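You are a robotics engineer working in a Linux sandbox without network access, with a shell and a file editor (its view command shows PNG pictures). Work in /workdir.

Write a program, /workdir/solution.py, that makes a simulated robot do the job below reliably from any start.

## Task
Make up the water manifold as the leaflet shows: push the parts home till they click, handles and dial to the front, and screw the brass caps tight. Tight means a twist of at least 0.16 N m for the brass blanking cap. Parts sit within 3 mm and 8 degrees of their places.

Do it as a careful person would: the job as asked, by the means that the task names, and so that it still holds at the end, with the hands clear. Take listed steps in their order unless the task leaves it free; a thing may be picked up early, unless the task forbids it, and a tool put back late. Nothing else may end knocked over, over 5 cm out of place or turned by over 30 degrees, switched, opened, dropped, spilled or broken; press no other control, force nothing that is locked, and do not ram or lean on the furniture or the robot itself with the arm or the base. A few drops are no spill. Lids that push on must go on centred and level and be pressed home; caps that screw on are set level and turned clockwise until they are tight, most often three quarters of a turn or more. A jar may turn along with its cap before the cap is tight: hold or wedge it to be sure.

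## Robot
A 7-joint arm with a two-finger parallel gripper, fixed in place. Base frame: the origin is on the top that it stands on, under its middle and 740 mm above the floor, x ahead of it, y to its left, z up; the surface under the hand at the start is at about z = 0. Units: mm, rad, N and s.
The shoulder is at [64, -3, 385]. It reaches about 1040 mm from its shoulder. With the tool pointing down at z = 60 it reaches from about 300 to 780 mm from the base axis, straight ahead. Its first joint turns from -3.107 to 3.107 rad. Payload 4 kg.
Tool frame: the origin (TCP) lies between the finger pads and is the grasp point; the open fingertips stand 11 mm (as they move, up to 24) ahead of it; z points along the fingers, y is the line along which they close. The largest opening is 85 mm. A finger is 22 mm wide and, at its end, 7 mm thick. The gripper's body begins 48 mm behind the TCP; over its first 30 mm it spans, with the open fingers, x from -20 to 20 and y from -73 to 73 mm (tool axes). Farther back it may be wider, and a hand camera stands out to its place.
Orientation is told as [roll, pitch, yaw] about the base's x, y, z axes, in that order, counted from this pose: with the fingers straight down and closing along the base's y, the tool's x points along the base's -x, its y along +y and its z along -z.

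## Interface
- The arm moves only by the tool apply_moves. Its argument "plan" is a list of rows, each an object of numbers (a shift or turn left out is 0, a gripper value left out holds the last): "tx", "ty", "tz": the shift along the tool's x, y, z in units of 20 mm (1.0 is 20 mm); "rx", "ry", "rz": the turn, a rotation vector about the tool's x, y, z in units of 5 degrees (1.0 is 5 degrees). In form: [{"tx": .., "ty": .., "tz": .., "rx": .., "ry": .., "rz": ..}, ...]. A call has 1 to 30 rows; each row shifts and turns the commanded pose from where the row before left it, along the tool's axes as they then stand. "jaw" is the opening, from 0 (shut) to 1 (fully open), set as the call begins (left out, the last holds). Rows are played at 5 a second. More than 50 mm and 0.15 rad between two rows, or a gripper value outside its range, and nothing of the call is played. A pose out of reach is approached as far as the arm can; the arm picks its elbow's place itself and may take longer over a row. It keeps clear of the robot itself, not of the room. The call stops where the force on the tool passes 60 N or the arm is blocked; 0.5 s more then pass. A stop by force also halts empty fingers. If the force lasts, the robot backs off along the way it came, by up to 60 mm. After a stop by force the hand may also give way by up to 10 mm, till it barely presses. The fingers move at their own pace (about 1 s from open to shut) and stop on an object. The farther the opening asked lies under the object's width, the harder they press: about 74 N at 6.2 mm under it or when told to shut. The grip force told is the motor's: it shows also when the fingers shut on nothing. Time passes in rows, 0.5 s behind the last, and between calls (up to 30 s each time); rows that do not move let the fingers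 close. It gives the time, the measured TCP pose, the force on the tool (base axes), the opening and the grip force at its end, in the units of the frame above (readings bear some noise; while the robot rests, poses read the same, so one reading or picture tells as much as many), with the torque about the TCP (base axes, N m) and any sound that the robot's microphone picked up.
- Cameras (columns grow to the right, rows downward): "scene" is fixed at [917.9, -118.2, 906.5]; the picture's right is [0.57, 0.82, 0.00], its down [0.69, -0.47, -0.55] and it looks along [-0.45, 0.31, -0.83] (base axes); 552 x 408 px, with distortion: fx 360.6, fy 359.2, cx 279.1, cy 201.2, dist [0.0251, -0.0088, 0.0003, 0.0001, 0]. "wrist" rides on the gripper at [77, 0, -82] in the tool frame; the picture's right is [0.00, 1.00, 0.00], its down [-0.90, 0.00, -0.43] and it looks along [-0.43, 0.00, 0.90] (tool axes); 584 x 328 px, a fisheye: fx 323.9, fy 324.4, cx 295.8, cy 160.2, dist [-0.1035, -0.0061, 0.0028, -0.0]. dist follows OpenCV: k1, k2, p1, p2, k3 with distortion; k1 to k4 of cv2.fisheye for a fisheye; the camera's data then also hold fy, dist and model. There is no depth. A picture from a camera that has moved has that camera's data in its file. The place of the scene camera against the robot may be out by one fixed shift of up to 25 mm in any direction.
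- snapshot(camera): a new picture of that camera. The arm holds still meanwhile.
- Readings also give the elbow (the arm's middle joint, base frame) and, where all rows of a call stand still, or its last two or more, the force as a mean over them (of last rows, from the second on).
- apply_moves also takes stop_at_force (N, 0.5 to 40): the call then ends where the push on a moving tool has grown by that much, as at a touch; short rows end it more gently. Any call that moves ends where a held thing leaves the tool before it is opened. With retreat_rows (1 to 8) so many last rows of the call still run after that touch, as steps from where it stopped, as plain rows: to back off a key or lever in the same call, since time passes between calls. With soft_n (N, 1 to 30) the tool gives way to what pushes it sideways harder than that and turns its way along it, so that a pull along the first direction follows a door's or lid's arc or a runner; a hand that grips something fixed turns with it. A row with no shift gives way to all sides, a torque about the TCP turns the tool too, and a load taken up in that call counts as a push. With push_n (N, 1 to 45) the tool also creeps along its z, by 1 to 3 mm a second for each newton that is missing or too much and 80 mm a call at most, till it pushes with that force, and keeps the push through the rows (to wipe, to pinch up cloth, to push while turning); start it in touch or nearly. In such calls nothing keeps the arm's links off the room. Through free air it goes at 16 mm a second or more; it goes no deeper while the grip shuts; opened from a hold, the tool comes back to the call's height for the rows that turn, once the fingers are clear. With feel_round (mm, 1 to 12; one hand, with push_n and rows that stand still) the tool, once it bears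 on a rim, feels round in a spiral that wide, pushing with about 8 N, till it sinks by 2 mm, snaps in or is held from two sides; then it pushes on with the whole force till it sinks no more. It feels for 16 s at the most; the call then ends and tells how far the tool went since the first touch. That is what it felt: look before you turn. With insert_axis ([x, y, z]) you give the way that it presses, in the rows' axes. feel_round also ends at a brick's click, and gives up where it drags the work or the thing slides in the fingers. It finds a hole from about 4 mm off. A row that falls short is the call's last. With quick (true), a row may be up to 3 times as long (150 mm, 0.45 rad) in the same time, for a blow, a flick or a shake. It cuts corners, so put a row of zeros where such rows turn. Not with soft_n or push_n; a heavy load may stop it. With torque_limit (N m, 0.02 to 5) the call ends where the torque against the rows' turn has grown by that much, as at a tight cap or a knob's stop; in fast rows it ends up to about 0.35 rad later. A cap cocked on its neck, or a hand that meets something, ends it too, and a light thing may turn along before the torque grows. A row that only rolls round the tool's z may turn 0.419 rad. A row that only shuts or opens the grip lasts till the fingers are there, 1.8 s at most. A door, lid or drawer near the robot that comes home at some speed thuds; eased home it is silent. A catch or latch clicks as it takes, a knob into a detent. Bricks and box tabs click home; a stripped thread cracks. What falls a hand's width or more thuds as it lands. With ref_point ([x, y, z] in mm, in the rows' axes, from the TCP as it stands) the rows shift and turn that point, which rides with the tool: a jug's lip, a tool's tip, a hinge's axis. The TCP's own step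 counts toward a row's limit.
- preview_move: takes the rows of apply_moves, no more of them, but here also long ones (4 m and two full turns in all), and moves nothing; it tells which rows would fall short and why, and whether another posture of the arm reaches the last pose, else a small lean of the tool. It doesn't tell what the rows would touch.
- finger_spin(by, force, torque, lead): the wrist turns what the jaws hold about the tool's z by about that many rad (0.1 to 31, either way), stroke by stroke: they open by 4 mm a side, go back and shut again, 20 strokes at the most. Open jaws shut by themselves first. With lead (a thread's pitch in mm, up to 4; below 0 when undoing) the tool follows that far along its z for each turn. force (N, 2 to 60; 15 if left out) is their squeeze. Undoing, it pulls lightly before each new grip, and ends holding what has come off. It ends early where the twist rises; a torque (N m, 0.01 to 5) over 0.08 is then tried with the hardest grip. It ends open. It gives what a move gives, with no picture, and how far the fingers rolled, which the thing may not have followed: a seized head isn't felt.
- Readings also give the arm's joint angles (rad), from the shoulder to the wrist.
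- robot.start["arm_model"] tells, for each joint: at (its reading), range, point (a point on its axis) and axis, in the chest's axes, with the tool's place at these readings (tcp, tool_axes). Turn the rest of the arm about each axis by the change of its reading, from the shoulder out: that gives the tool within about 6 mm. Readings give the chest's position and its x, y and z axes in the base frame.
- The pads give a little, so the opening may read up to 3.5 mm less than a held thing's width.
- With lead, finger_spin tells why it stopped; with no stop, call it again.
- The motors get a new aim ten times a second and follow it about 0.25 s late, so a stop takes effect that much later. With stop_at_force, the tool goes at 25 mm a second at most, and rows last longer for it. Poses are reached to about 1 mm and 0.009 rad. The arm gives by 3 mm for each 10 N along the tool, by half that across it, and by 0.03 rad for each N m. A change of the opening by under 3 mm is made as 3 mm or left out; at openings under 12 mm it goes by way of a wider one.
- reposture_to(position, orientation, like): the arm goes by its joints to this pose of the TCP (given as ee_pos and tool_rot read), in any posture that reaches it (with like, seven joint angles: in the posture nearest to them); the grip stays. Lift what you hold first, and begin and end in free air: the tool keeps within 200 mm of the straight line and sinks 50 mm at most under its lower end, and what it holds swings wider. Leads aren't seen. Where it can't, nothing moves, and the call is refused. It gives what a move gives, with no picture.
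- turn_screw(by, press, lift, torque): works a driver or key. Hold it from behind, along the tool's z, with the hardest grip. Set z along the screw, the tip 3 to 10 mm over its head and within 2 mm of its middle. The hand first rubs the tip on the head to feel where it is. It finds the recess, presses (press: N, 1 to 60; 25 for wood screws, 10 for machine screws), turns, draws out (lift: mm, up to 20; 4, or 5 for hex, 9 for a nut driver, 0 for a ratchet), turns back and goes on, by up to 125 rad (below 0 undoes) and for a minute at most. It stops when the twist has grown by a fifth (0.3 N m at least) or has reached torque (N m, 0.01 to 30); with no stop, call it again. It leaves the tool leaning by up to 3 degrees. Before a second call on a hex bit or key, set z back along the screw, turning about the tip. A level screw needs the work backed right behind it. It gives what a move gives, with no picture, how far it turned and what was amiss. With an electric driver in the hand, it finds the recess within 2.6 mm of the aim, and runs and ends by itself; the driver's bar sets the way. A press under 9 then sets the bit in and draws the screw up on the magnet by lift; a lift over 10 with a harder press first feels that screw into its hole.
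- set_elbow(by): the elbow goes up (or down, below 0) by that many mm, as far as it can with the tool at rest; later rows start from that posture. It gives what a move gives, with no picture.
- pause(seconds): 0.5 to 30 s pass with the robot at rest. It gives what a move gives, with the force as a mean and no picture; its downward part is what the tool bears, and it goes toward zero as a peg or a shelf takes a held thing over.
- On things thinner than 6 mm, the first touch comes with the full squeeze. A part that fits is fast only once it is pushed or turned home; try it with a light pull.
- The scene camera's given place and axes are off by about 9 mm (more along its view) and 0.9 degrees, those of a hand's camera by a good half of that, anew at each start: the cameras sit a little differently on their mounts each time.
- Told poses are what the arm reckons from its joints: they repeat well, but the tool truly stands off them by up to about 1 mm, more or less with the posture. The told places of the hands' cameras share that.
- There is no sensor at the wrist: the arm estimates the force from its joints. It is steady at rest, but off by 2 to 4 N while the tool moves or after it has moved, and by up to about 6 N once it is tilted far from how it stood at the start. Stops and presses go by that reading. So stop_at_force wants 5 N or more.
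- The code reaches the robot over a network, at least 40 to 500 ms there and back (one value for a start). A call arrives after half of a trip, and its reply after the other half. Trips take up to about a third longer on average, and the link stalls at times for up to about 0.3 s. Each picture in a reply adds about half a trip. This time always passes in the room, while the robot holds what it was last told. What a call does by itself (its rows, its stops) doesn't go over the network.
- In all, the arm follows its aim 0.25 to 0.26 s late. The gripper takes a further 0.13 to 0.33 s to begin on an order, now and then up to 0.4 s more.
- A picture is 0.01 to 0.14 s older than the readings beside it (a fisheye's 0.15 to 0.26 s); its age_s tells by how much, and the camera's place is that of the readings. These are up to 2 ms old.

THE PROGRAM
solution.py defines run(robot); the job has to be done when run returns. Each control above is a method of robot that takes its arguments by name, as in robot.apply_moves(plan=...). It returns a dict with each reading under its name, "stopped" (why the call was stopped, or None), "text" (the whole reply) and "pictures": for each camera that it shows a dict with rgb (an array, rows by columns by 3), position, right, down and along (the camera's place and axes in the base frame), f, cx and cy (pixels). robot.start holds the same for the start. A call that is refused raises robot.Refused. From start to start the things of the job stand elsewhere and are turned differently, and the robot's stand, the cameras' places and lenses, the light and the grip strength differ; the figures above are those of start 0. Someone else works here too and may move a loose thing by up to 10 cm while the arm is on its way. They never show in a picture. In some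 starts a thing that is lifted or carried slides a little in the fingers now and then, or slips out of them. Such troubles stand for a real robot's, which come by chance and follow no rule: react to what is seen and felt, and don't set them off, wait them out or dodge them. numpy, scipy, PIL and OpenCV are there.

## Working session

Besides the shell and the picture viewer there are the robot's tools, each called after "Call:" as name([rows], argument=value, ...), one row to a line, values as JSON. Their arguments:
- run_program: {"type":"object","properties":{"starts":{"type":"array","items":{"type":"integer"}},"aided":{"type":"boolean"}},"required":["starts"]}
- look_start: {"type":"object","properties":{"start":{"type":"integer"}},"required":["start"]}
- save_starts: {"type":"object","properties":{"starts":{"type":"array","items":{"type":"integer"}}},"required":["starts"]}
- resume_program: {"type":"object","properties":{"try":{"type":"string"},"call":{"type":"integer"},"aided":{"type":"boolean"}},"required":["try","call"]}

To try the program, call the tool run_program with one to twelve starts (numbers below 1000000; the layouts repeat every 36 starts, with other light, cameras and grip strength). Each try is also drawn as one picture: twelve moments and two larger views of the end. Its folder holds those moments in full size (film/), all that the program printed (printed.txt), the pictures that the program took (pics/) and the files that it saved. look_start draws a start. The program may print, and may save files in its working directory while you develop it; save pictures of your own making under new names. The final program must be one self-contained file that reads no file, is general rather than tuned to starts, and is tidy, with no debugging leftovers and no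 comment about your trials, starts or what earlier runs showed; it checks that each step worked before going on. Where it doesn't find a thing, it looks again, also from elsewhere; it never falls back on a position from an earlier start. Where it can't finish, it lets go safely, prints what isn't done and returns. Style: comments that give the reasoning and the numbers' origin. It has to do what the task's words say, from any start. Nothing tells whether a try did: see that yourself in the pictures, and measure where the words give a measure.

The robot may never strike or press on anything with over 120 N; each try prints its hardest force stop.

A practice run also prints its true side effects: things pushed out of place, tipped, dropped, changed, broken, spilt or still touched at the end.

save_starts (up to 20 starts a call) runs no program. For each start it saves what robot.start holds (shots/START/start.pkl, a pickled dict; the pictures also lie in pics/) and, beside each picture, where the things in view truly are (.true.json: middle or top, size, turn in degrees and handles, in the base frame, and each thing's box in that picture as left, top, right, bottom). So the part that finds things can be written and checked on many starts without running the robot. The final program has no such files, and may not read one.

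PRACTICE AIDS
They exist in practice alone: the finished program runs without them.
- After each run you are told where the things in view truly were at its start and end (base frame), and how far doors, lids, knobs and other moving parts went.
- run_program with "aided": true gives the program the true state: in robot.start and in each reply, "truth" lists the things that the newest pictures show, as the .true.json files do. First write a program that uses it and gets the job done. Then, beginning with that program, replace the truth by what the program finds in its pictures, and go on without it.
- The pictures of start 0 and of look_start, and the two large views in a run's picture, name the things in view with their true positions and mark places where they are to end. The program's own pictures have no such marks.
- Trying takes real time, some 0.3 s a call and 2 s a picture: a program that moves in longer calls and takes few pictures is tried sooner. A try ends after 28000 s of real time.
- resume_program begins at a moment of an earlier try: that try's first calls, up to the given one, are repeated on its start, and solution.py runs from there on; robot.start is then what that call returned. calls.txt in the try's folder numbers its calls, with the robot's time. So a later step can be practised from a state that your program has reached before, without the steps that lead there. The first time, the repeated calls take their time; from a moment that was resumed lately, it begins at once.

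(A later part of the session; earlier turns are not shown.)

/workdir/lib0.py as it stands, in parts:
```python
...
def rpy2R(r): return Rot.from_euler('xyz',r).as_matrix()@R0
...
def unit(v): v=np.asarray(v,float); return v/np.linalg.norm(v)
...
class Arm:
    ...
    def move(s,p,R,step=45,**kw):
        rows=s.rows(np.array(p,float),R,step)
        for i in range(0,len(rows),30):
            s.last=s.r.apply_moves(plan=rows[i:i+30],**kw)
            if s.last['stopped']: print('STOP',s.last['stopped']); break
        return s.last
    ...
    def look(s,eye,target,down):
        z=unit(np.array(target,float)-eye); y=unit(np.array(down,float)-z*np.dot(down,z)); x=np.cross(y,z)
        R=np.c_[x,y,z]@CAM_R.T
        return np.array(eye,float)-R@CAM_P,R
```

```bash
cd /workdir && ls -R runs/004_start0; head -60 runs/004_start0/printed.txt; cat runs/004_start0/calls.txt
```

```text
runs/004_start0:
calls.txt
film
film.png
pics
printed.txt
solution.py

runs/004_start0/film:
00_0s.png
01_0s.png
02_7s.png
03_7s.png
04_7s.png
05_12s.png
06_12s.png
07_18s.png
08_18s.png
09_18s.png
10_20s.png
11_20s.png

runs/004_start0/pics:
000_scene.json
000_scene.png
000_wrist.json
000_wrist.png
005_wrist.json
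005_wrist.png
007_wrist.json
007_wrist.png
010_wrist.json
010_wrist.png
012_wrist.json
012_wrist.png
014_wrist.json
014_wrist.png
017_wrist.json
017_wrist.png
019_wrist.json
019_wrist.png
['Refused', 'start']
dict_keys(['stopped', 'text', 't', 'ee_pos', 'tool_rot', 'ft_force', 'torque', 'gripper_width', 'grasp_force', 'joint angles', 'elbow', 'chest position', 'chest axes', 'truth', 'pictures', 'arm_model'])
dict_keys(['stopped', 'text', 't', 'ee_pos', 'tool_rot', 'ft_force', 'torque', 'gripper_width', 'grasp_force', 'joint angles', 'elbow', "joints allow a turn about the tool's z of", 'chest position', 'chest axes', 'truth', 'pictures'])
t: 1.2
ee_pos: [274.4, 279.1, 380.0]
tool_rot: [0.002, 0.0, -0.002]
ft_force: [-2.2, 1.0, 0.6]
torque: [-0.19, -0.2, 0.13]
gripper_width: 85.1
grasp_force: 0.0
joint angles: [0.829, 0.141, -0.094, 1.796, 0.014, 1.204, 2.213]
elbow: [104.1, 39.1, 802.1]
joints allow a turn about the tool's z of: [5.411, -0.873]
chest position: [-0.0, -0.0, 384.6]
chest axes: [[1.0, 0.0, 0.0], [0.0, 1.0, 0.0], [0.0, 0.0, 1.0]]
dict_keys([])
[297.0163174  315.52423386 261.82242867] [ 1.11022302e-16 -6.69458155e-01  1.44862328e+00]
t: 6.8
ee_pos: [297.0, 315.0, 260.9]
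tool_rot: [-0.003, -0.663, 1.454]
ft_force: [-0.7, 1.4, 1.1]
torque: [-0.22, 0.03, 0.12]
gripper_width: 85.1
grasp_force: 0.0
joint angles: [-0.403, 0.995, -1.607, 2.398, 1.627, 0.632, 2.356]
elbow: [377.0, -148.3, 618.9]
joints allow a turn about the tool's z of: [5.411, -0.698]
chest position: [-0.0, -0.0, 384.6]
chest axes: [[1.0, 0.0, 0.0], [0.0, 1.0, 0.0], [0.0, 0.0, 1.0]]
dict_keys(['stopped', 'text', 'taken', 'truth', 'pictures'])
[210.24312054 470.39170799 258.43454411] [ 1.11022302e-16 -6.69458155e-01  1.44862328e+00]
t: 9.5
ee_pos: [210.8, 469.7, 258.8]
tool_rot: [-0.005, -0.67, 1.456]
ft_force: [-2.2, 2.5, 3.4]
torque: [-0.6, -0.07, -0.11]
gripper_width: 85.1
grasp_force: 0.0
joint angles: [0.265, 0.993, -1.484, 2.232, 1.852, 0.867, 1.822]
elbow: [400.1, 80.0, 620.1]
joints allow a turn about the tool's z of: [5.061, -2.618]
chest position: [-0.0, -0.0, 384.6]
chest axes: [[1.0, 0.0, 0.0], [0.0, 1.0, 0.0], [0.0, 0.0, 1.0]]
dict_keys(['stopped', 'text', 'taken', 'truth', 'pictures'])
[314.46046646 457.59542693 258.43454411] [-2.22044605e-16 -6.69458155e-01  1.44862328e+00]
t: 12.0
ee_pos: [313.1, 458.0, 258.2]
tool_rot: [0.0, -0.674, 1.443]
ft_force: [-1.2, 1.4, 0.4]
torque: [-0.2, -0.08, -0.05]
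gripper_width: 85.1
grasp_force: 0.1
joint angles: [0.03, 1.056, -1.464, 2.098, 1.702, 0.726, 2.239]
elbow: [423.1, -1.1, 598.1]
joints allow a turn about the tool's z of: [5.411, -0.698]
chest position: [-0.0, -0.0, 384.6]
chest axes: [[1.0, 0.0, 0.0], [0.0, 1.0, 0.0], [0.0, 0.0, 1.0]]
dict_keys(['stopped', 'text', 'taken', 'truth', 'pictures'])
[418.67781238 444.79914588 258.43454411] [-2.22044605e-16 -6.69458155e-01  1.44862328e+00]
t: 13.7
1 1.2 s apply_moves
2 4.7 s apply_moves
3 6.8 s apply_moves
4 7.0 s snapshot
5 9.5 s apply_moves
6 9.7 s snapshot
7 12.0 s apply_moves
8 12.2 s snapshot
9 13.7 s apply_moves
10 13.9 s snapshot
11 16.1 s apply_moves
12 16.4 s snapshot
13 17.8 s apply_moves
14 18.0 s snapshot
15 19.5 s apply_moves
16 19.8 s snapshot
```

```bash
cd /workdir && python3 -c "
import cv2,numpy as np
P='runs/004_start0/pics/'
f=lambda n:cv2.resize(cv2.imread(P+n+'_wrist.png'),None,fx=2.5,fy=2.5,interpolation=cv2.INTER_CUBIC)
cv2.imwrite('v/a.png',np.vstack([f('005'),f('010')]))
cv2.imwrite('v/b.png',np.vstack([f('012'),f('014')]))
cv2.imwrite('v/c.png',np.vstack([f('017'),f('019')]))
"
```

```text
(no output)
```

View /workdir/v/a.png

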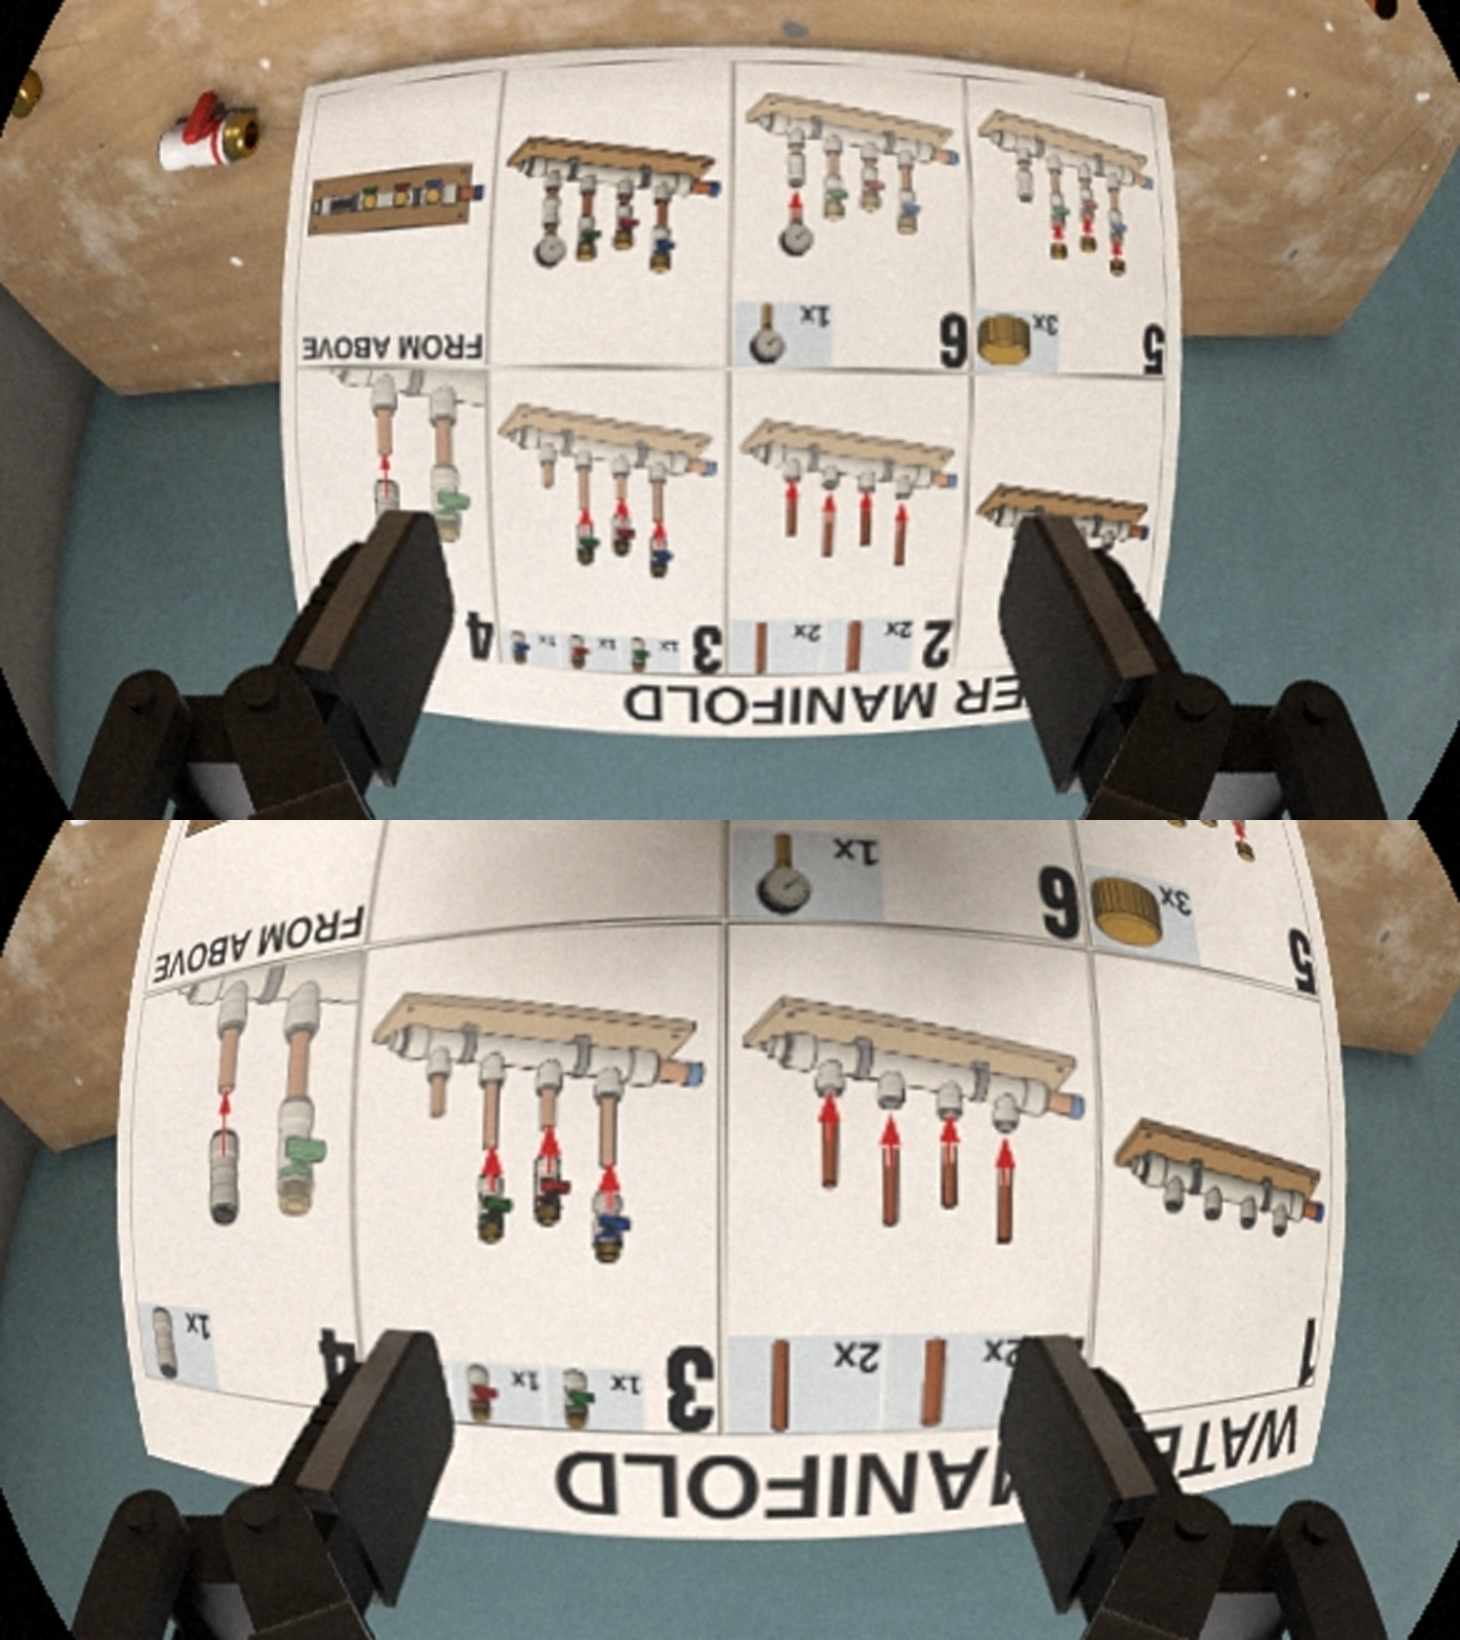

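View /workdir/v/b.png

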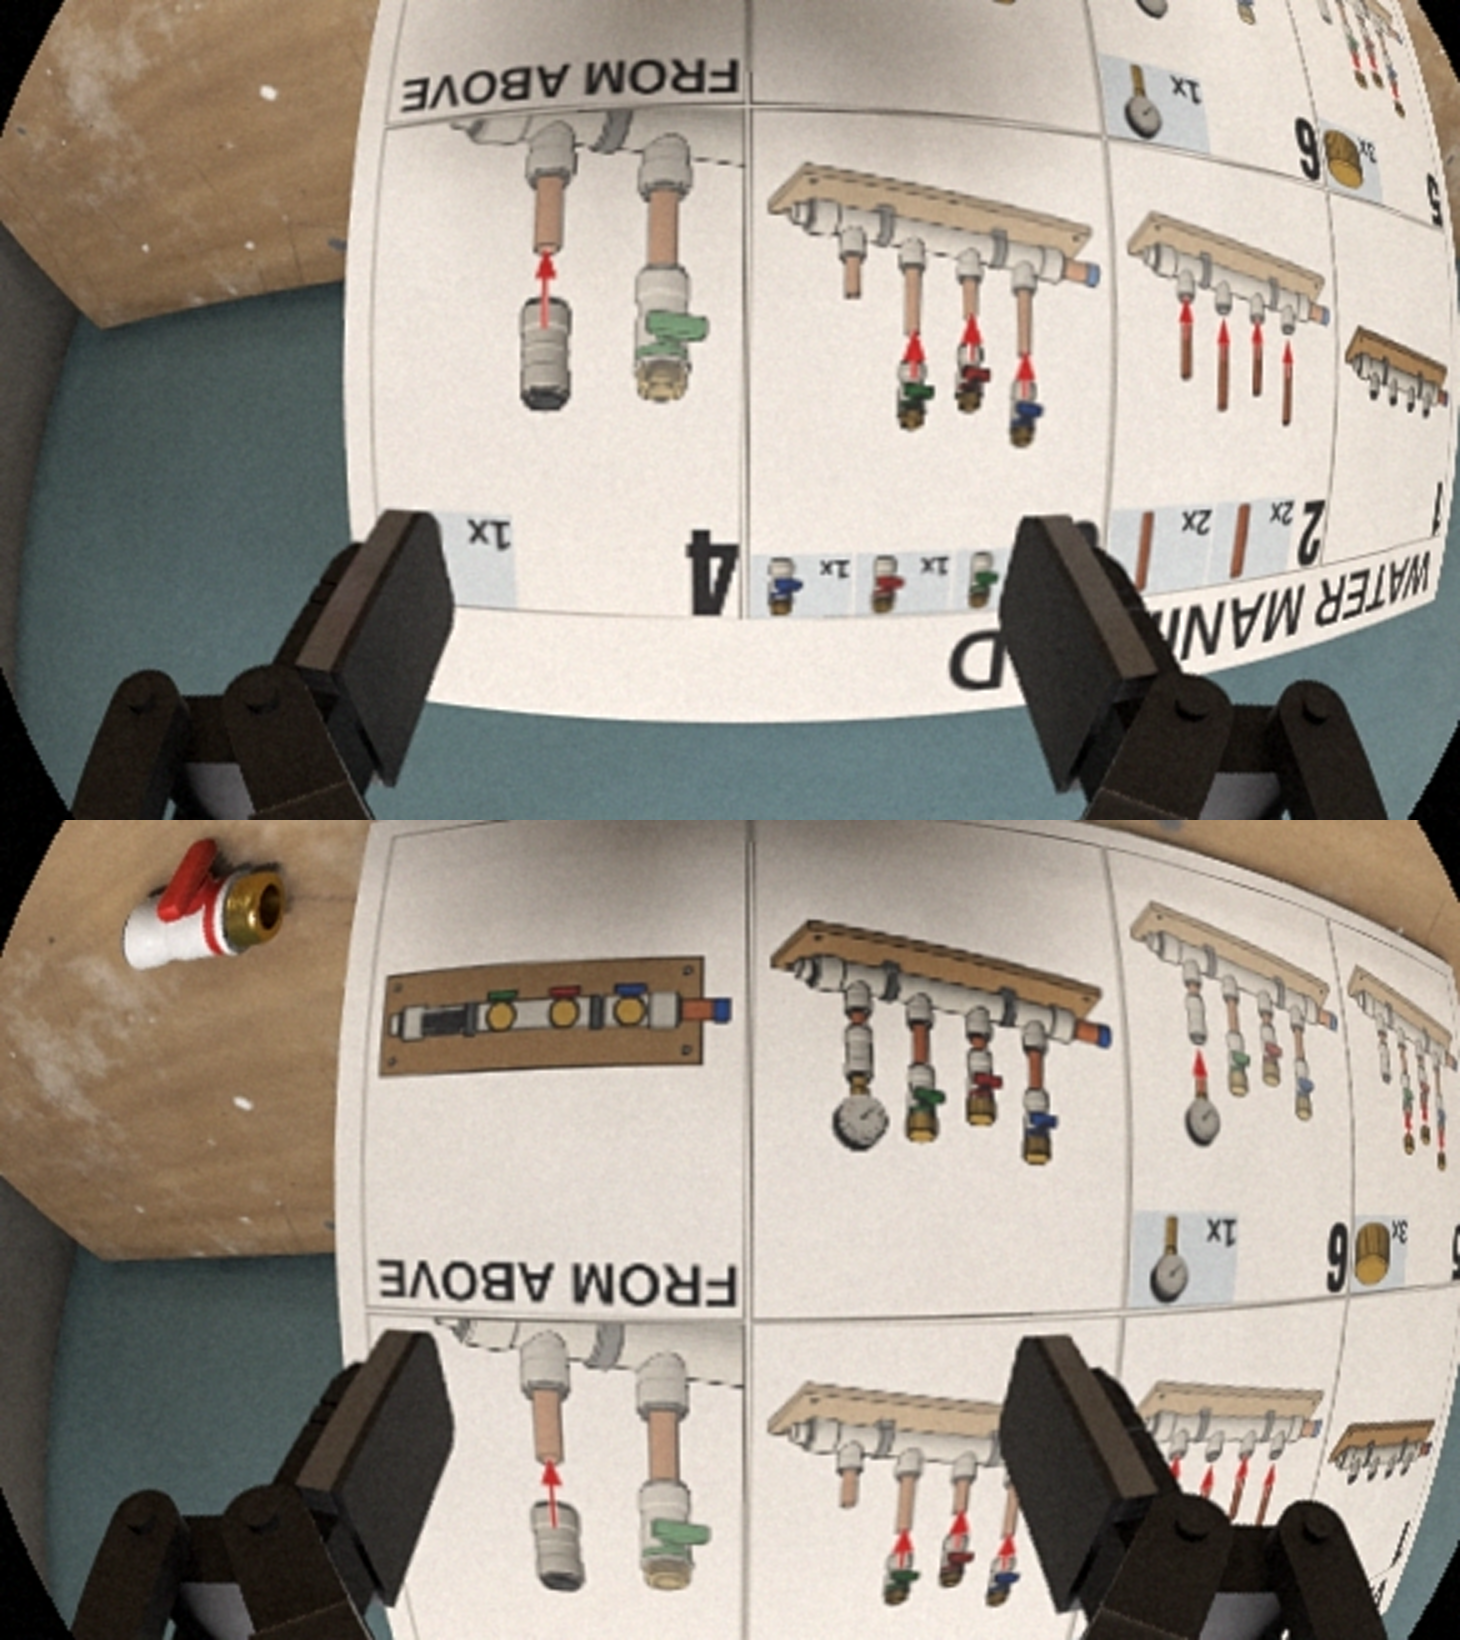

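```bash
cd /workdir && cat > cam0.py <<'E'
import numpy as np, cv2, pickle, json
def project(pic,P):
    P=np.asarray(P,float); R=np.array([pic['right'],pic['down'],pic['along']],float)
    q=(P-np.array(pic['position']))@R.T
    d=np.array(pic['dist'],float)
    if pic['model']=='fisheye':
        r=np.hypot(q[...,0],q[...,1])+1e-9; th=np.arctan2(r,q[...,2]); t2=th*th
        s=th*(1+t2*(d[0]+t2*(d[1]+t2*(d[2]+t2*d[3]))))/r
        x=q[...,0]*s;y=q[...,1]*s
    else:
        a=q[...,0]/q[...,2];b=q[...,1]/q[...,2];r2=a*a+b*b
        k=1+r2*(d[0]+r2*(d[1]+r2*d[4]))
        x=a*k+2*d[2]*a*b+d[3]*(r2+2*a*a);y=b*k+d[2]*(r2+2*b*b)+2*d[3]*a*b
    return np.stack([pic['f']*x+pic['cx'],pic['fy']*y+pic['cy']],-1)
def load(s): return pickle.load(open(f'shots/{s}/start.pkl','rb'))
def truth(s):
    T={}
    for c in ('scene','wrist'):
        for t in json.load(open(f'shots/{s}/pics/000_{c}.true.json'))['things']:
            T[(t['name'],tuple(t['centre']))]=t
    return list(T.values())
def loadpic(path):
    d=json.load(open(path+'.json')); d['rgb']=cv2.imread(path+'.png')[:,:,::-1].copy(); return d
E
cat > t1.py <<'E'
from cam0 import *
ims=[]
for s in range(36):
    d=load(s); L=[t for t in truth(s) if 'leaflet' in t['name']]
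    if not L: continue
    L=L[0]; yaw=np.radians(L['yaw']); c=np.array(L['centre'])
    ex=np.array([np.cos(yaw),np.sin(yaw),0]); ey=np.array([-np.sin(yaw),np.cos(yaw),0])
    b=c-ey*96; b[2]=0; up=ey*0.45+np.array([0,0,0.893])
    u,v=np.meshgrid(np.arange(-10,120,0.5),np.arange(160,20,-0.5))
    P=b+u[...,None]*ex+v[...,None]*up
    best=None
    pic=d['pictures']['scene']; m=project(pic,P).astype('f')
    im=cv2.remap(pic['rgb'],m[...,0],m[...,1],cv2.INTER_CUBIC)[:,:,::-1].copy()
    cv2.putText(im,str(s),(5,25),0,0.9,(255,0,255),2); ims.append(im)
while len(ims)%7: ims.append(ims[0]*0)
cv2.imwrite('v/a.png',np.vstack([np.hstack(ims[i:i+7]) for i in range(0,len(ims),7)]))
for s in range(0,36,3):
    p=load(s)['pictures']['wrist']; print(s,p['f'],p['fy'],p['cx'],p['cy'],p['dist'],p['rgb'].shape,load(s)['pictures']['scene']['rgb'].shape, load(s)['arm_model']['point'][0])
E
python3 t1.py
cat lib0.py > solution.py; cat >> solution.py <<'E'
def run(robot):
    a=Arm(robot)
    def snap(t,d,az,el):
        t=np.array(t,float); az=np.radians(az); el=np.radians(el)
        h=np.array([np.cos(az),np.sin(az),0]); n=h*np.cos(el)+np.array([0,0,np.sin(el)])
        p,R=a.look(t+n*d,t,-h*np.sin(el)+np.array([0,0,np.cos(el)]))
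        r=a.move(p,R); print(np.round(p),r['ee_pos'],r['tool_rot'],r['joint angles'])
        robot.pause(seconds=0.5)
        robot.snapshot(camera='wrist')
    a.move([300,200,300],rpy2R([0,0,0]))
    snap([380,220,30],300,180,90)
    snap([330,220,50],170,180,80)
    snap([450,220,50],170,180,80)
    snap([640,94,14],150,180,80)
    snap([640,94,14],150,230,60)
    snap([640,94,14],150,130,60)
    snap([621,214,14],150,180,65)
    snap([595,397,14],150,180,75)
    snap([595,397,14],150,240,60)
    a.move([450,200,250],rpy2R([0,0,1]))
    snap([400,220,50],260,270,45)
    a.move([400,200,250],rpy2R([0,0,0]))
    snap([315,359,13],170,180,80)
    a.move([300,200,250],rpy2R([0,0,0]))
    snap([179,182,12],240,210,88)
E
```

```text
0 323.9 324.4 295.8 160.2 [-0.1035 -0.0061  0.0028 -0.    ] (328, 584, 3) (408, 552, 3) [60.0, 0.0, -128.3]
3 323.9 324.4 295.8 160.2 [-0.1035 -0.0061  0.0028 -0.    ] (328, 584, 3) (408, 552, 3) [60.0, 0.0, -128.3]
6 323.9 324.4 295.8 160.2 [-0.1035 -0.0061  0.0028 -0.    ] (328, 584, 3) (408, 552, 3) [60.0, 0.0, -128.3]
9 323.9 324.4 295.8 160.2 [-0.1035 -0.0061  0.0028 -0.    ] (328, 584, 3) (408, 552, 3) [60.0, 0.0, -128.3]
12 323.9 324.4 295.8 160.2 [-0.1035 -0.0061  0.0028 -0.    ] (328, 584, 3) (408, 552, 3) [60.0, 0.0, -128.3]
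15 323.9 324.4 295.8 160.2 [-0.1035 -0.0061  0.0028 -0.    ] (328, 584, 3) (408, 552, 3) [60.0, 0.0, -128.3]
18 323.9 324.4 295.8 160.2 [-0.1035 -0.0061  0.0028 -0.    ] (328, 584, 3) (408, 552, 3) [60.0, 0.0, -128.3]
21 323.9 324.4 295.8 160.2 [-0.1035 -0.0061  0.0028 -0.    ] (328, 584, 3) (408, 552, 3) [60.0, 0.0, -128.3]
24 323.9 324.4 295.8 160.2 [-0.1035 -0.0061  0.0028 -0.    ] (328, 584, 3) (408, 552, 3) [60.0, 0.0, -128.3]
27 323.9 324.4 295.8 160.2 [-0.1035 -0.0061  0.0028 -0.    ] (328, 584, 3) (408, 552, 3) [60.0, 0.0, -128.3]
30 323.9 324.4 295.8 160.2 [-0.1035 -0.0061  0.0028 -0.    ] (328, 584, 3) (408, 552, 3) [60.0, 0.0, -128.3]
33 323.9 324.4 295.8 160.2 [-0.1035 -0.0061  0.0028 -0.    ] (328, 584, 3) (408, 552, 3) [60.0, 0.0, -128.3]
```

View /workdir/v/a.png

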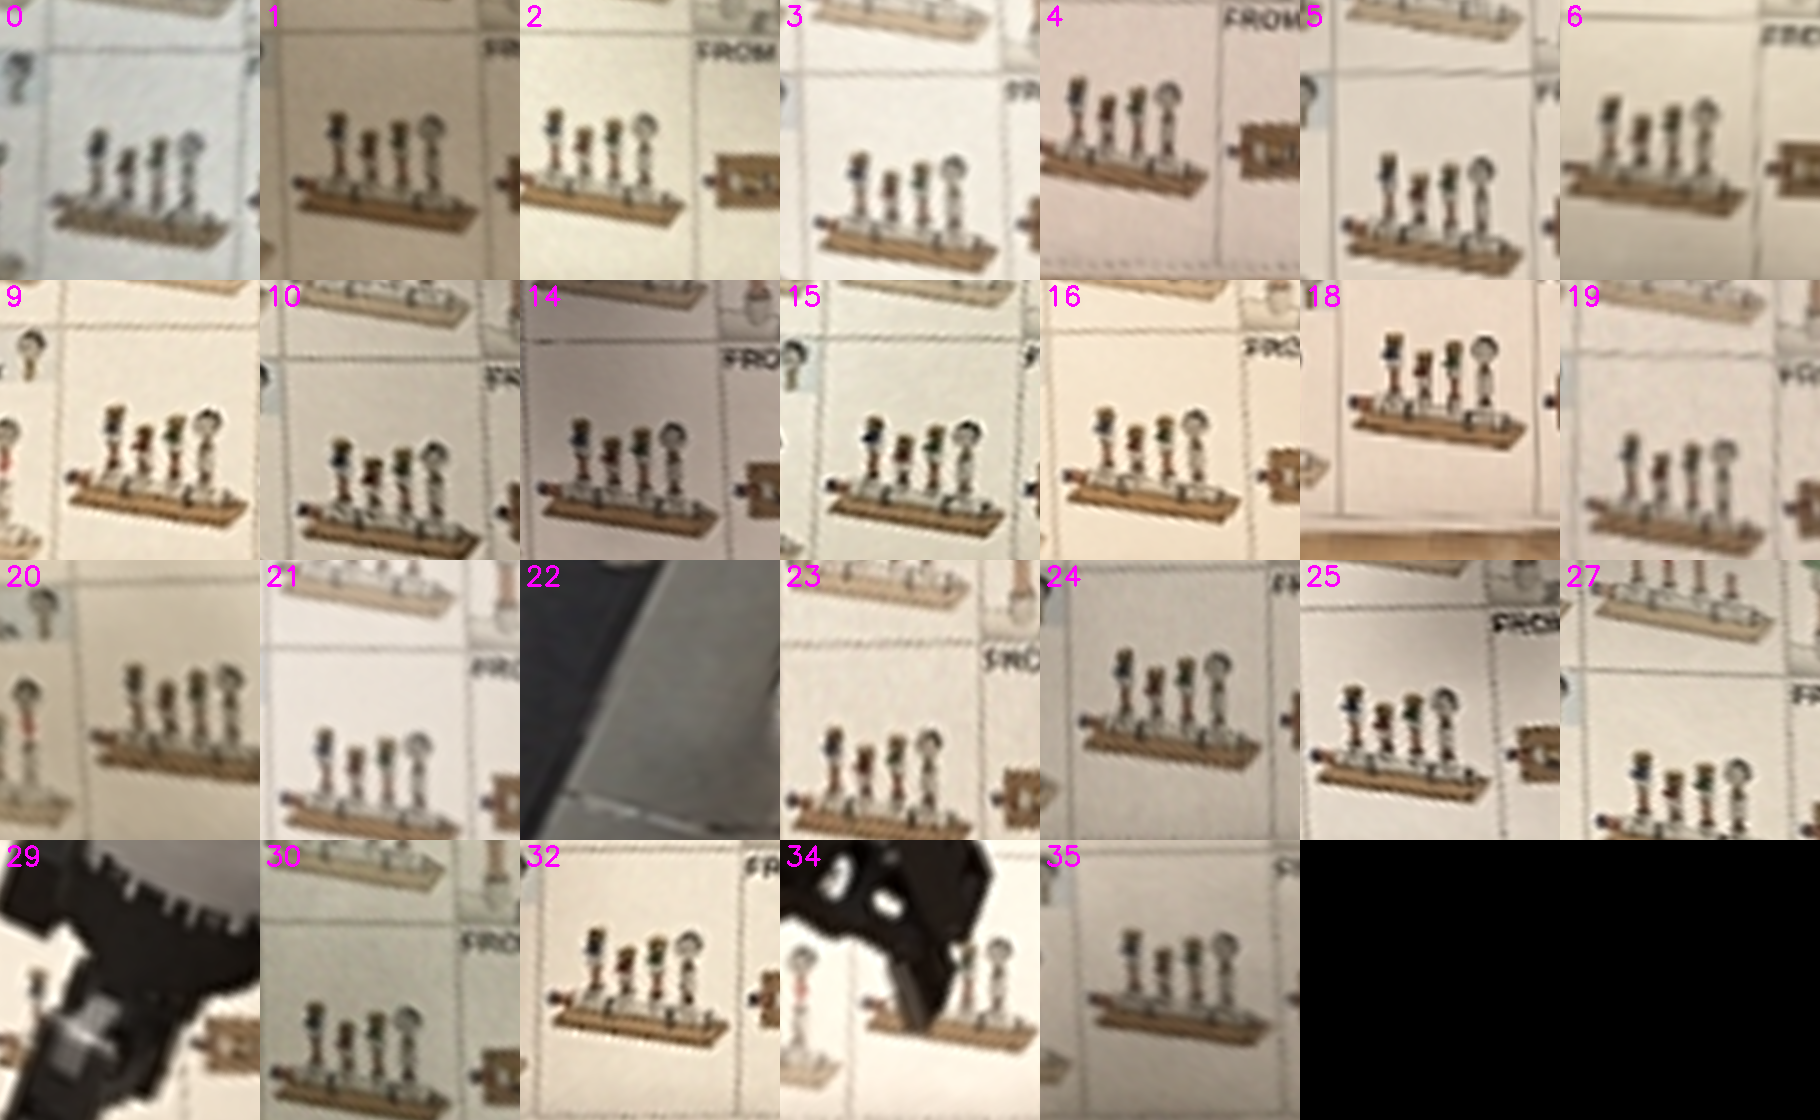

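Call:
run_program(starts=[0])

```text
start 0: the program ran to its end; ended at 60 s after 40 calls; force stops 0; side effects: none; picture: runs/005_start0/film.png
truly, at the start (base frame, mm): long copper pipe middle [80.0, 298.0, 54.0], turned 0.0 degrees; short copper pipe middle [224.0, 298.0, 39.0], turned 0.0 degrees; long copper pipe middle [128.0, 298.0, 54.0], turned 0.0 degrees; short copper pipe middle [176.0, 298.0, 39.0], turned 0.0 degrees; blue service valve middle [865.0, 140.0, 14.0], turned 128.0 degrees; red service valve middle [595.0, 397.0, 14.0], turned 78.0 degrees; green service valve middle [640.0, 94.0, 14.0], turned 176.0 degrees; brass blanking cap middle [621.0, 214.0, 9.0], turned 72.0 degrees; brass blanking cap middle [715.0, 202.0, 9.0], turned -107.0 degrees; brass blanking cap middle [736.0, 292.0, 9.0], turned -119.0 degrees; straight coupler middle [315.0, 359.0, 13.0], turned 130.0 degrees; test gauge middle [179.0, 182.0, 12.0], turned -95.0 degrees; manifold leaflet middle [322.0, 519.0, 133.0], turned -7.0 degrees
truly, at the end (base frame, mm): long copper pipe middle [80.0, 298.0, 54.0], turned 0.0 degrees; short copper pipe middle [224.0, 298.0, 39.0], turned 0.0 degrees; long copper pipe middle [128.0, 298.0, 54.0], turned 0.0 degrees; short copper pipe middle [176.0, 298.0, 39.0], turned 0.0 degrees; blue service valve middle [865.0, 140.0, 14.0], turned 128.0 degrees; red service valve middle [595.0, 397.0, 14.0], turned 78.0 degrees; green service valve middle [640.0, 94.0, 14.0], turned 176.0 degrees; brass blanking cap middle [621.0, 214.0, 9.0], turned 72.0 degrees; brass blanking cap middle [715.0, 202.0, 9.0], turned -107.0 degrees; brass blanking cap middle [736.0, 292.0, 9.0], turned -119.0 degrees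; straight coupler middle [315.0, 359.0, 13.0], turned 130.0 degrees; test gauge middle [179.0, 182.0, 12.0], turned -95.0 degrees; manifold leaflet middle [322.0, 519.0, 133.0], turned -7.0 degrees
[414. 220. 223.] [414.9, 219.9, 222.1] [-0.004, 0.445, 0.002] [0.414, 0.75, -0.019, 1.477, -0.168, 1.33, 2.789]
[353. 220. 118.] [352.3, 220.3, 118.0] [-0.002, 0.272, 0.003] [0.518, 0.75, -0.014, 1.897, -0.185, 0.74, 2.766]
[473. 220. 118.] [473.2, 219.6, 117.8] [0.0, 0.272, -0.004] [0.424, 0.899, 0.019, 1.497, -0.147, 1.002, 2.822]
[666.  94.  62.] [666.2, 95.4, 62.7] [0.0, 0.271, -0.004] [0.119, 1.326, -0.061, 0.66, 0.021, 1.424, 2.991]
[645. 100.  68.] [643.6, 98.6, 68.4] [-0.003, -0.082, 0.866] [-0.4, 1.545, -1.463, 1.347, 1.531, 1.389, 3.063]
[645.  88.  68.] [647.0, 89.0, 67.8] [0.0, -0.071, -0.859] [-0.335, 1.499, -1.382, 1.304, 1.522, 1.428, 1.321]
[634. 214.  67.] [634.0, 212.6, 67.0] [-0.005, 0.004, -0.003] [-0.108, 1.539, -1.438, 1.152, 1.487, 1.468, 2.1]
[617. 397.  64.] [616.7, 397.2, 64.8] [0.002, 0.19, 0.0] [0.522, 1.604, -1.461, 0.154, 1.347, 1.67, 2.464]
[599. 404.  68.] [600.0, 404.5, 68.1] [-0.003, -0.077, 1.047] [0.25, 1.56, -1.466, 0.942, 1.515, 1.415, 2.998]
[400. 136. 182.] [402.7, 139.9, 185.7] [0.007, -0.33, 1.536] [-0.447, 1.878, -2.26, 2.149, 1.491, 1.979, 3.063]
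[338. 359.  81.] [338.9, 359.2, 82.1] [0.002, 0.263, -0.003] [0.147, 1.618, -1.58, 1.611, 1.358, 1.529, 1.386]
[205. 197. 146.] [205.5, 196.6, 145.9] [-0.007, 0.405, 0.515] [0.024, 1.58, -1.702, 2.121, 1.103, 1.66, 1.468]
```

```bash
cd /workdir && ls runs/005_start0/pics/*wrist.png; python3 -c "
import cv2,numpy as np,glob
F=sorted(glob.glob('runs/005_start0/pics/*wrist.png'))[1:]
I=[cv2.imread(f) for f in F]
z=lambda im,k:cv2.resize(im,None,fx=k,fy=k,interpolation=cv2.INTER_CUBIC)
cv2.imwrite('v/a.png',np.vstack([np.hstack([z(I[i][:,170:420],2.2) for i in (0,1,2)]),cv2.copyMakeBorder(z(I[9][40:260],2.7),0,0,0,1650-1577,0)]))
c=lambda i:z(I[i][70:250,206:386],2.4)
cv2.imwrite('v/b.png',np.vstack([np.hstack([c(i) for i in (3,4,5,6)]),np.hstack([c(i) for i in (7,8,10,11)])]))
"
```

```text
runs/005_start0/pics/000_wrist.png
runs/005_start0/pics/004_wrist.png
runs/005_start0/pics/008_wrist.png
runs/005_start0/pics/011_wrist.png
runs/005_start0/pics/015_wrist.png
runs/005_start0/pics/019_wrist.png
runs/005_start0/pics/023_wrist.png
runs/005_start0/pics/026_wrist.png
runs/005_start0/pics/030_wrist.png
runs/005_start0/pics/034_wrist.png
runs/005_start0/pics/039_wrist.png
runs/005_start0/pics/044_wrist.png
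runs/005_start0/pics/049_wrist.png
```

View /workdir/v/a.png

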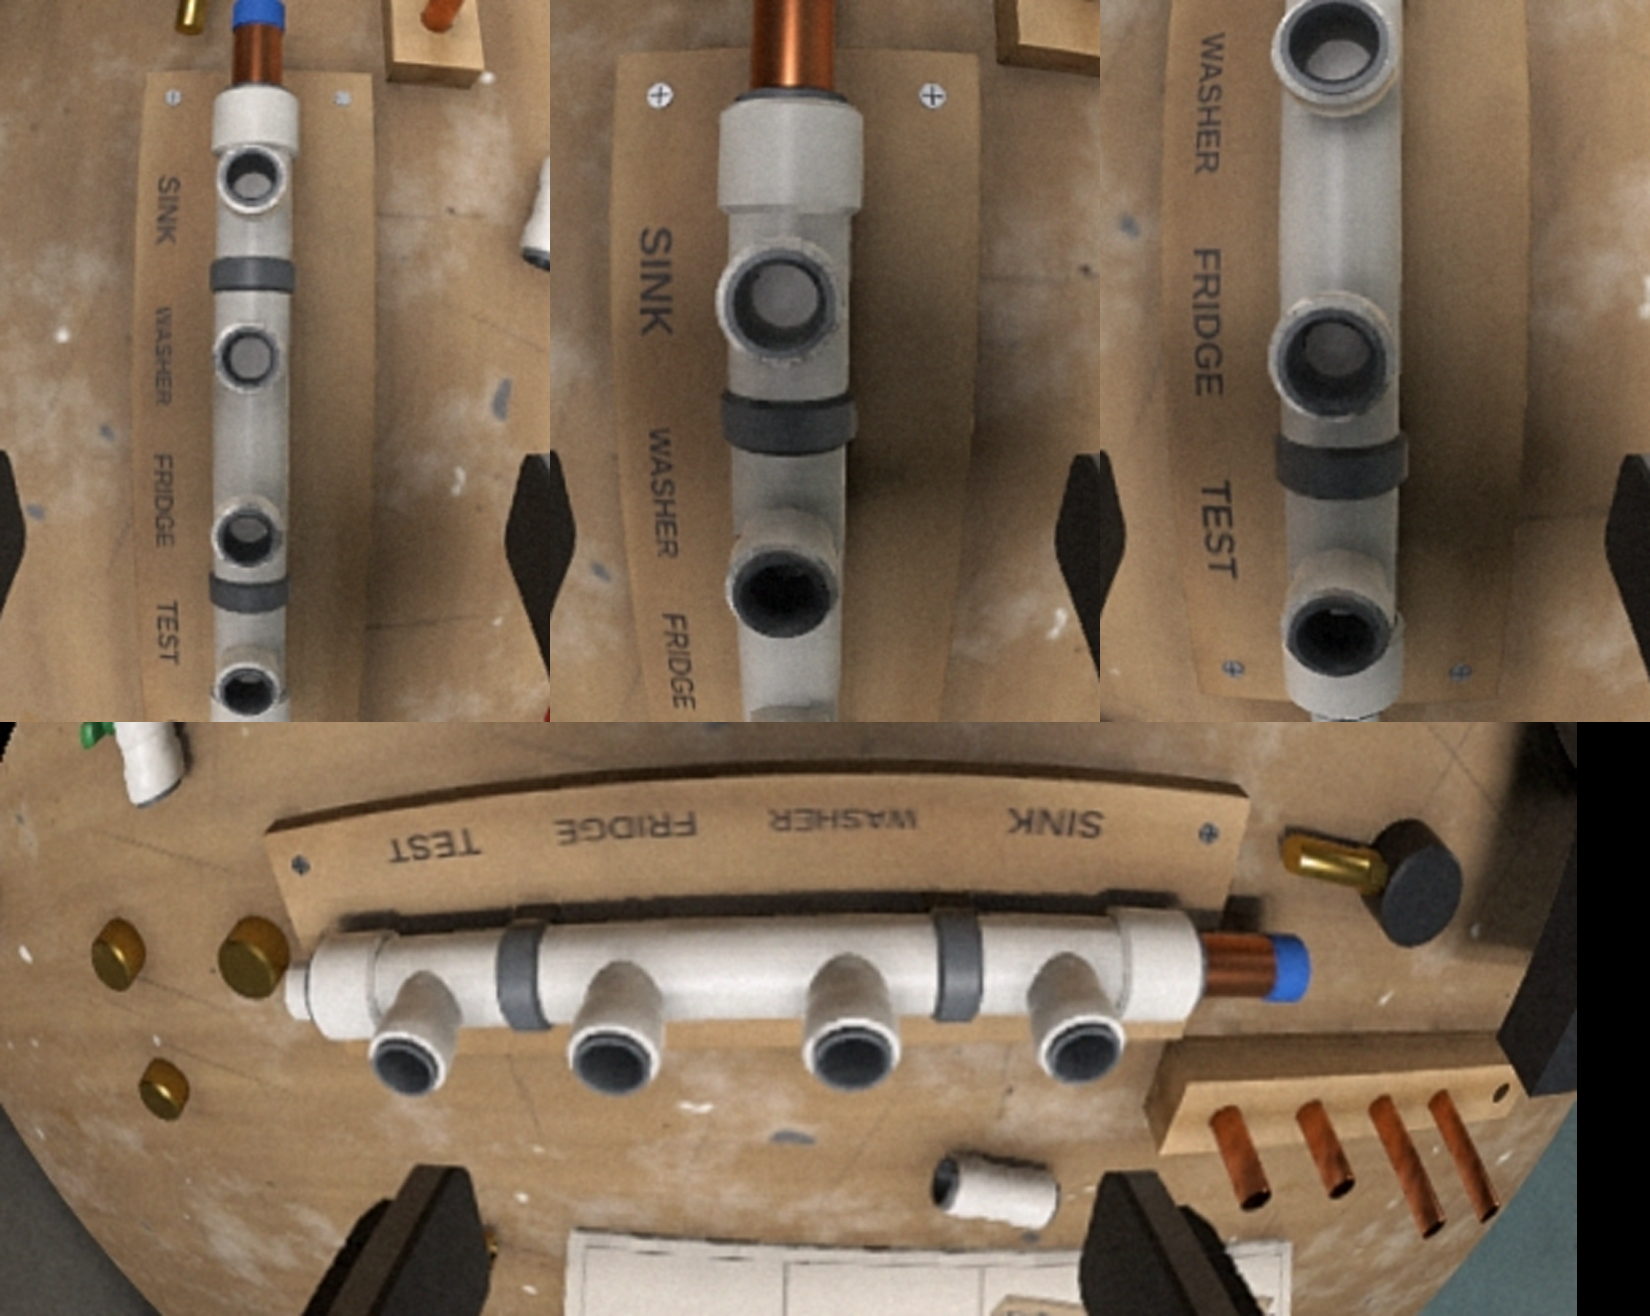

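View /workdir/v/b.png

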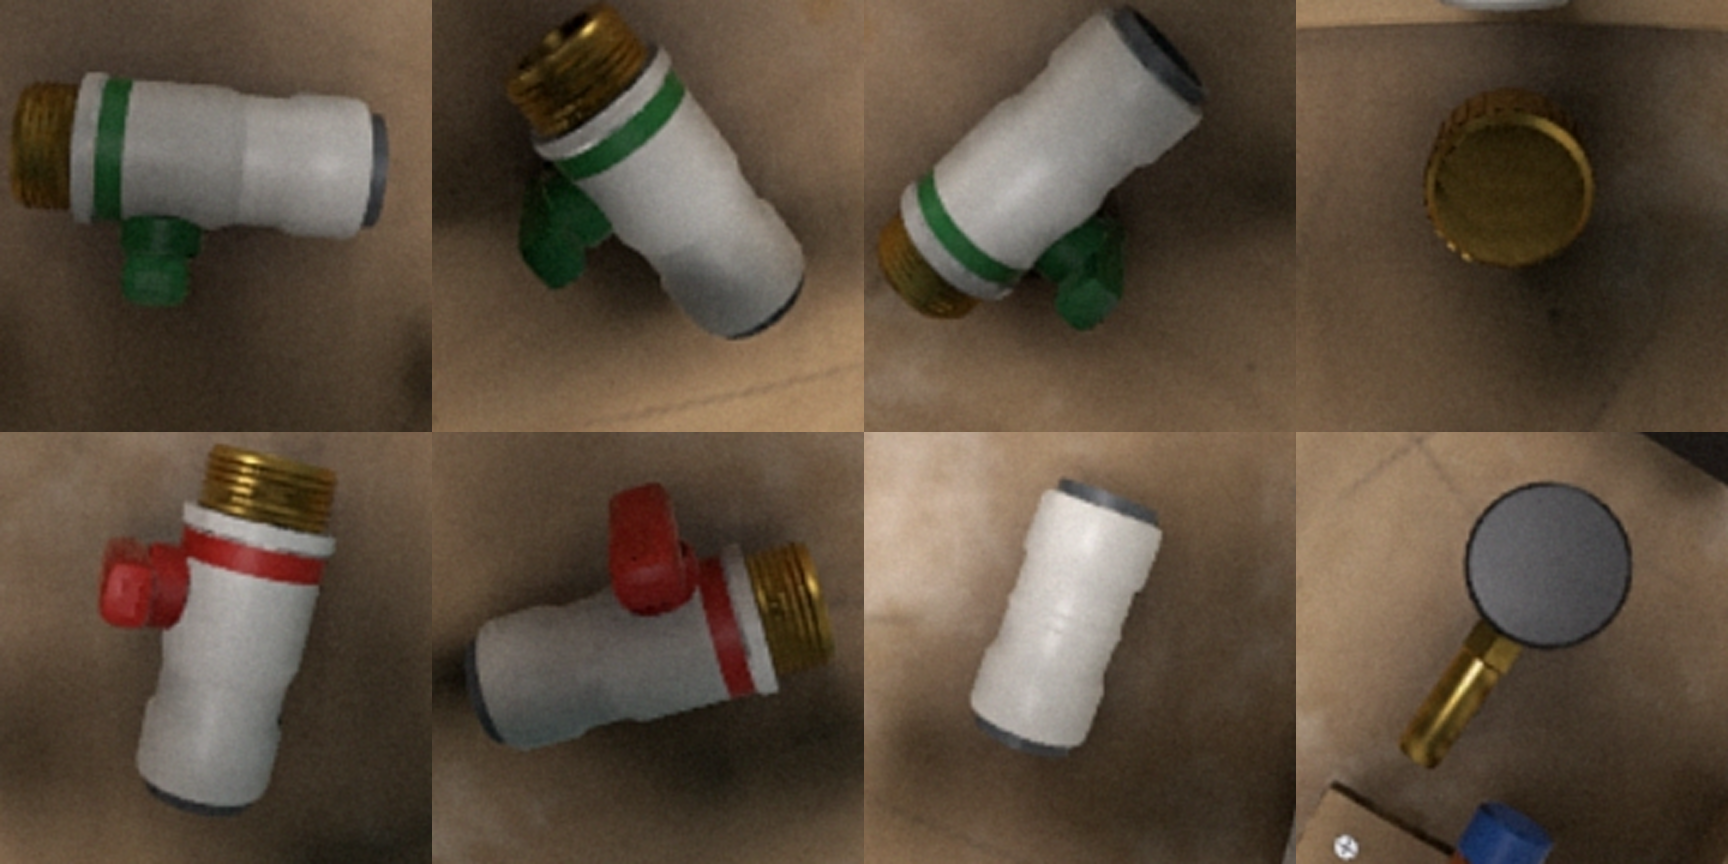

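```bash
cd /workdir && cat > t2.py <<'E'
from cam0 import *
from lib0 import *
import collections
S=collections.defaultdict(list)
poses=collections.defaultdict(set)
allp=collections.defaultdict(list)
for s in range(36):
    d=load(s); T=truth(s)
    L=[np.array(t['centre'][:2]) for t in T if t['name'].startswith('long')]; Sh=[np.array(t['centre'][:2]) for t in T if t['name'].startswith('short')]
    o=(sum(L)+sum(Sh))/4; ex=unit(sum(Sh)-sum(L)); a=np.round(np.arctan2(ex[1],ex[0])/(np.pi/4))*np.pi/4
    R=np.array([[np.cos(a),-np.sin(a)],[np.sin(a),np.cos(a)]])
    S[(tuple(np.round(-o@R/5)*5),round(-np.degrees(a)))].append(s)
    for t in T:
        if 'pipe' in t['name']: continue
        poses[t['name'].split()[-1]].add((t['tilt'],tuple(t['foot_top_z']),tuple(t['size'])))
        allp[t['name'].split()[-1]].append(list((np.array(t['centre'][:2])-o)@R)+[(t['yaw']-np.degrees(a)+180)%360-180,np.hypot(t['centre'][0]-60,t['centre'][1])])
    p=d['pictures']['wrist']; Rt=rpy2R(d['tool_rot'])
    if s<6: print(np.round(Rt.T@(p['position']-d['ee_pos']),1), np.round(Rt.T@p['along'],3),np.round(Rt.T@p['right'],3))
for k,v in S.items(): print([float(x) for x in k[0]],k[1],v)
for k,v in poses.items(): print(k,v)
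for k,v in allp.items(): print(k,np.round(np.min(v,0)),np.round(np.max(v,0)))
# table-frame orthophotos
ims=[]
for s in (0,3,4,20,23,29):
    d=load(s); T=truth(s)
    L=[np.array(t['centre'][:2]) for t in T if t['name'].startswith('long')]; Sh=[np.array(t['centre'][:2]) for t in T if t['name'].startswith('short')]
    o=(sum(L)+sum(Sh))/4; ex=unit(sum(Sh)-sum(L)); a=np.round(np.arctan2(ex[1],ex[0])/(np.pi/4))*np.pi/4
    R=np.array([[np.cos(a),-np.sin(a)],[np.sin(a),np.cos(a)]])
    u,v=np.meshgrid(np.arange(-700,1100,3.),np.arange(600,-600,-3.))
    P=np.stack([u,v],-1)@R.T+o; P=np.dstack([P,0*u])
    pic=d['pictures']['scene']; m=project(pic,P).astype('f')
    im=cv2.remap(pic['rgb'],m[...,0],m[...,1],cv2.INTER_CUBIC)[:,:,::-1].copy()
    for x in range(-600,1100,200): cv2.line(im,((x+700)//3,0),((x+700)//3,400),(0,255,255) if x==0 else (120,120,120),1)
    for y in range(-400,600,200): cv2.line(im,(0,(600-y)//3),(600,(600-y)//3),(0,255,255) if y==0 else (120,120,120),1)
    cv2.putText(im,str(s),(5,25),0,0.9,(255,0,255),2); ims.append(im)
cv2.imwrite('v/a.png',np.vstack([np.hstack(ims[:3]),np.hstack(ims[3:])]))
E
python3 t2.py
```

```text
[ 77.4   0.3 -80.8] [-0.431  0.001  0.902] [ 0.002  1.    -0.   ]
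[ 77.1   0.2 -81.1] [-0.43  -0.001  0.903] [0.    1.    0.001]
[ 76.3  -0.4 -81.1] [-0.431  0.001  0.902] [ 0.     1.    -0.001]
[ 76.6   0.6 -81.1] [-0.43   0.     0.903] [-0.001  1.    -0.   ]
[ 77.3   0.6 -81. ] [-0.429 -0.     0.903] [-0.001  1.    -0.   ]
[ 77.2   0.1 -80.9] [-0.43  -0.001  0.903] [0.    1.    0.001]
[-150.0, -300.0] 0 [0, 4, 7, 11, 13, 18, 24]
[550.0, -300.0] 135 [1, 10, 21, 25]
[550.0, -300.0] 90 [2]
[700.0, 150.0] -180 [3]
[-50.0, -300.0] 90 [5, 9, 22, 26, 32, 33, 34]
[-150.0, -300.0] 45 [6, 8, 23, 28]
[-150.0, -250.0] 0 [12]
[-50.0, -300.0] 45 [14, 19, 30]
[-200.0, -250.0] 0 [15, 17]
[-200.0, -300.0] 45 [16]
[650.0, -200.0] -180 [20]
[450.0, -300.0] 90 [27]
[650.0, -300.0] 135 [29, 31, 35]
valve {(89, (-4.0, 34.0), (32.0, 40.0, 68.0)), (90, (-4.0, 33.0), (32.0, 40.0, 68.0))}
cap {(0, (0.0, 18.0), (32.0, 32.0, 18.0))}
coupler {(90, (-4.0, 31.0), (27.0, 27.0, 56.0)), (90, (0.0, 27.0), (27.0, 27.0, 56.0))}
gauge {(95, (0.0, 32.0), (50.0, 24.0, 96.0)), (0, (0.0, 96.0), (50.0, 24.0, 96.0)), (90, (0.0, 24.0), (50.0, 24.0, 96.0)), (96, (0.0, 34.0), (50.0, 24.0, 96.0))}
leaflet {(0, (0.0, 265.0), (420.0, 193.0, 265.0))}
valve [ 183. -327. -179.  117.] [766. 165. 176. 857.]
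cap [ 356. -167. -176.  134.] [772. 116. 173. 887.]
coupler [-227. -333. -134.  181.] [325. 192. 167. 618.]
gauge [-206. -224. -160.  142.] [236. 173. 155. 726.]
leaflet [150. 165. -16. 346.] [357. 246.  10. 666.]
```

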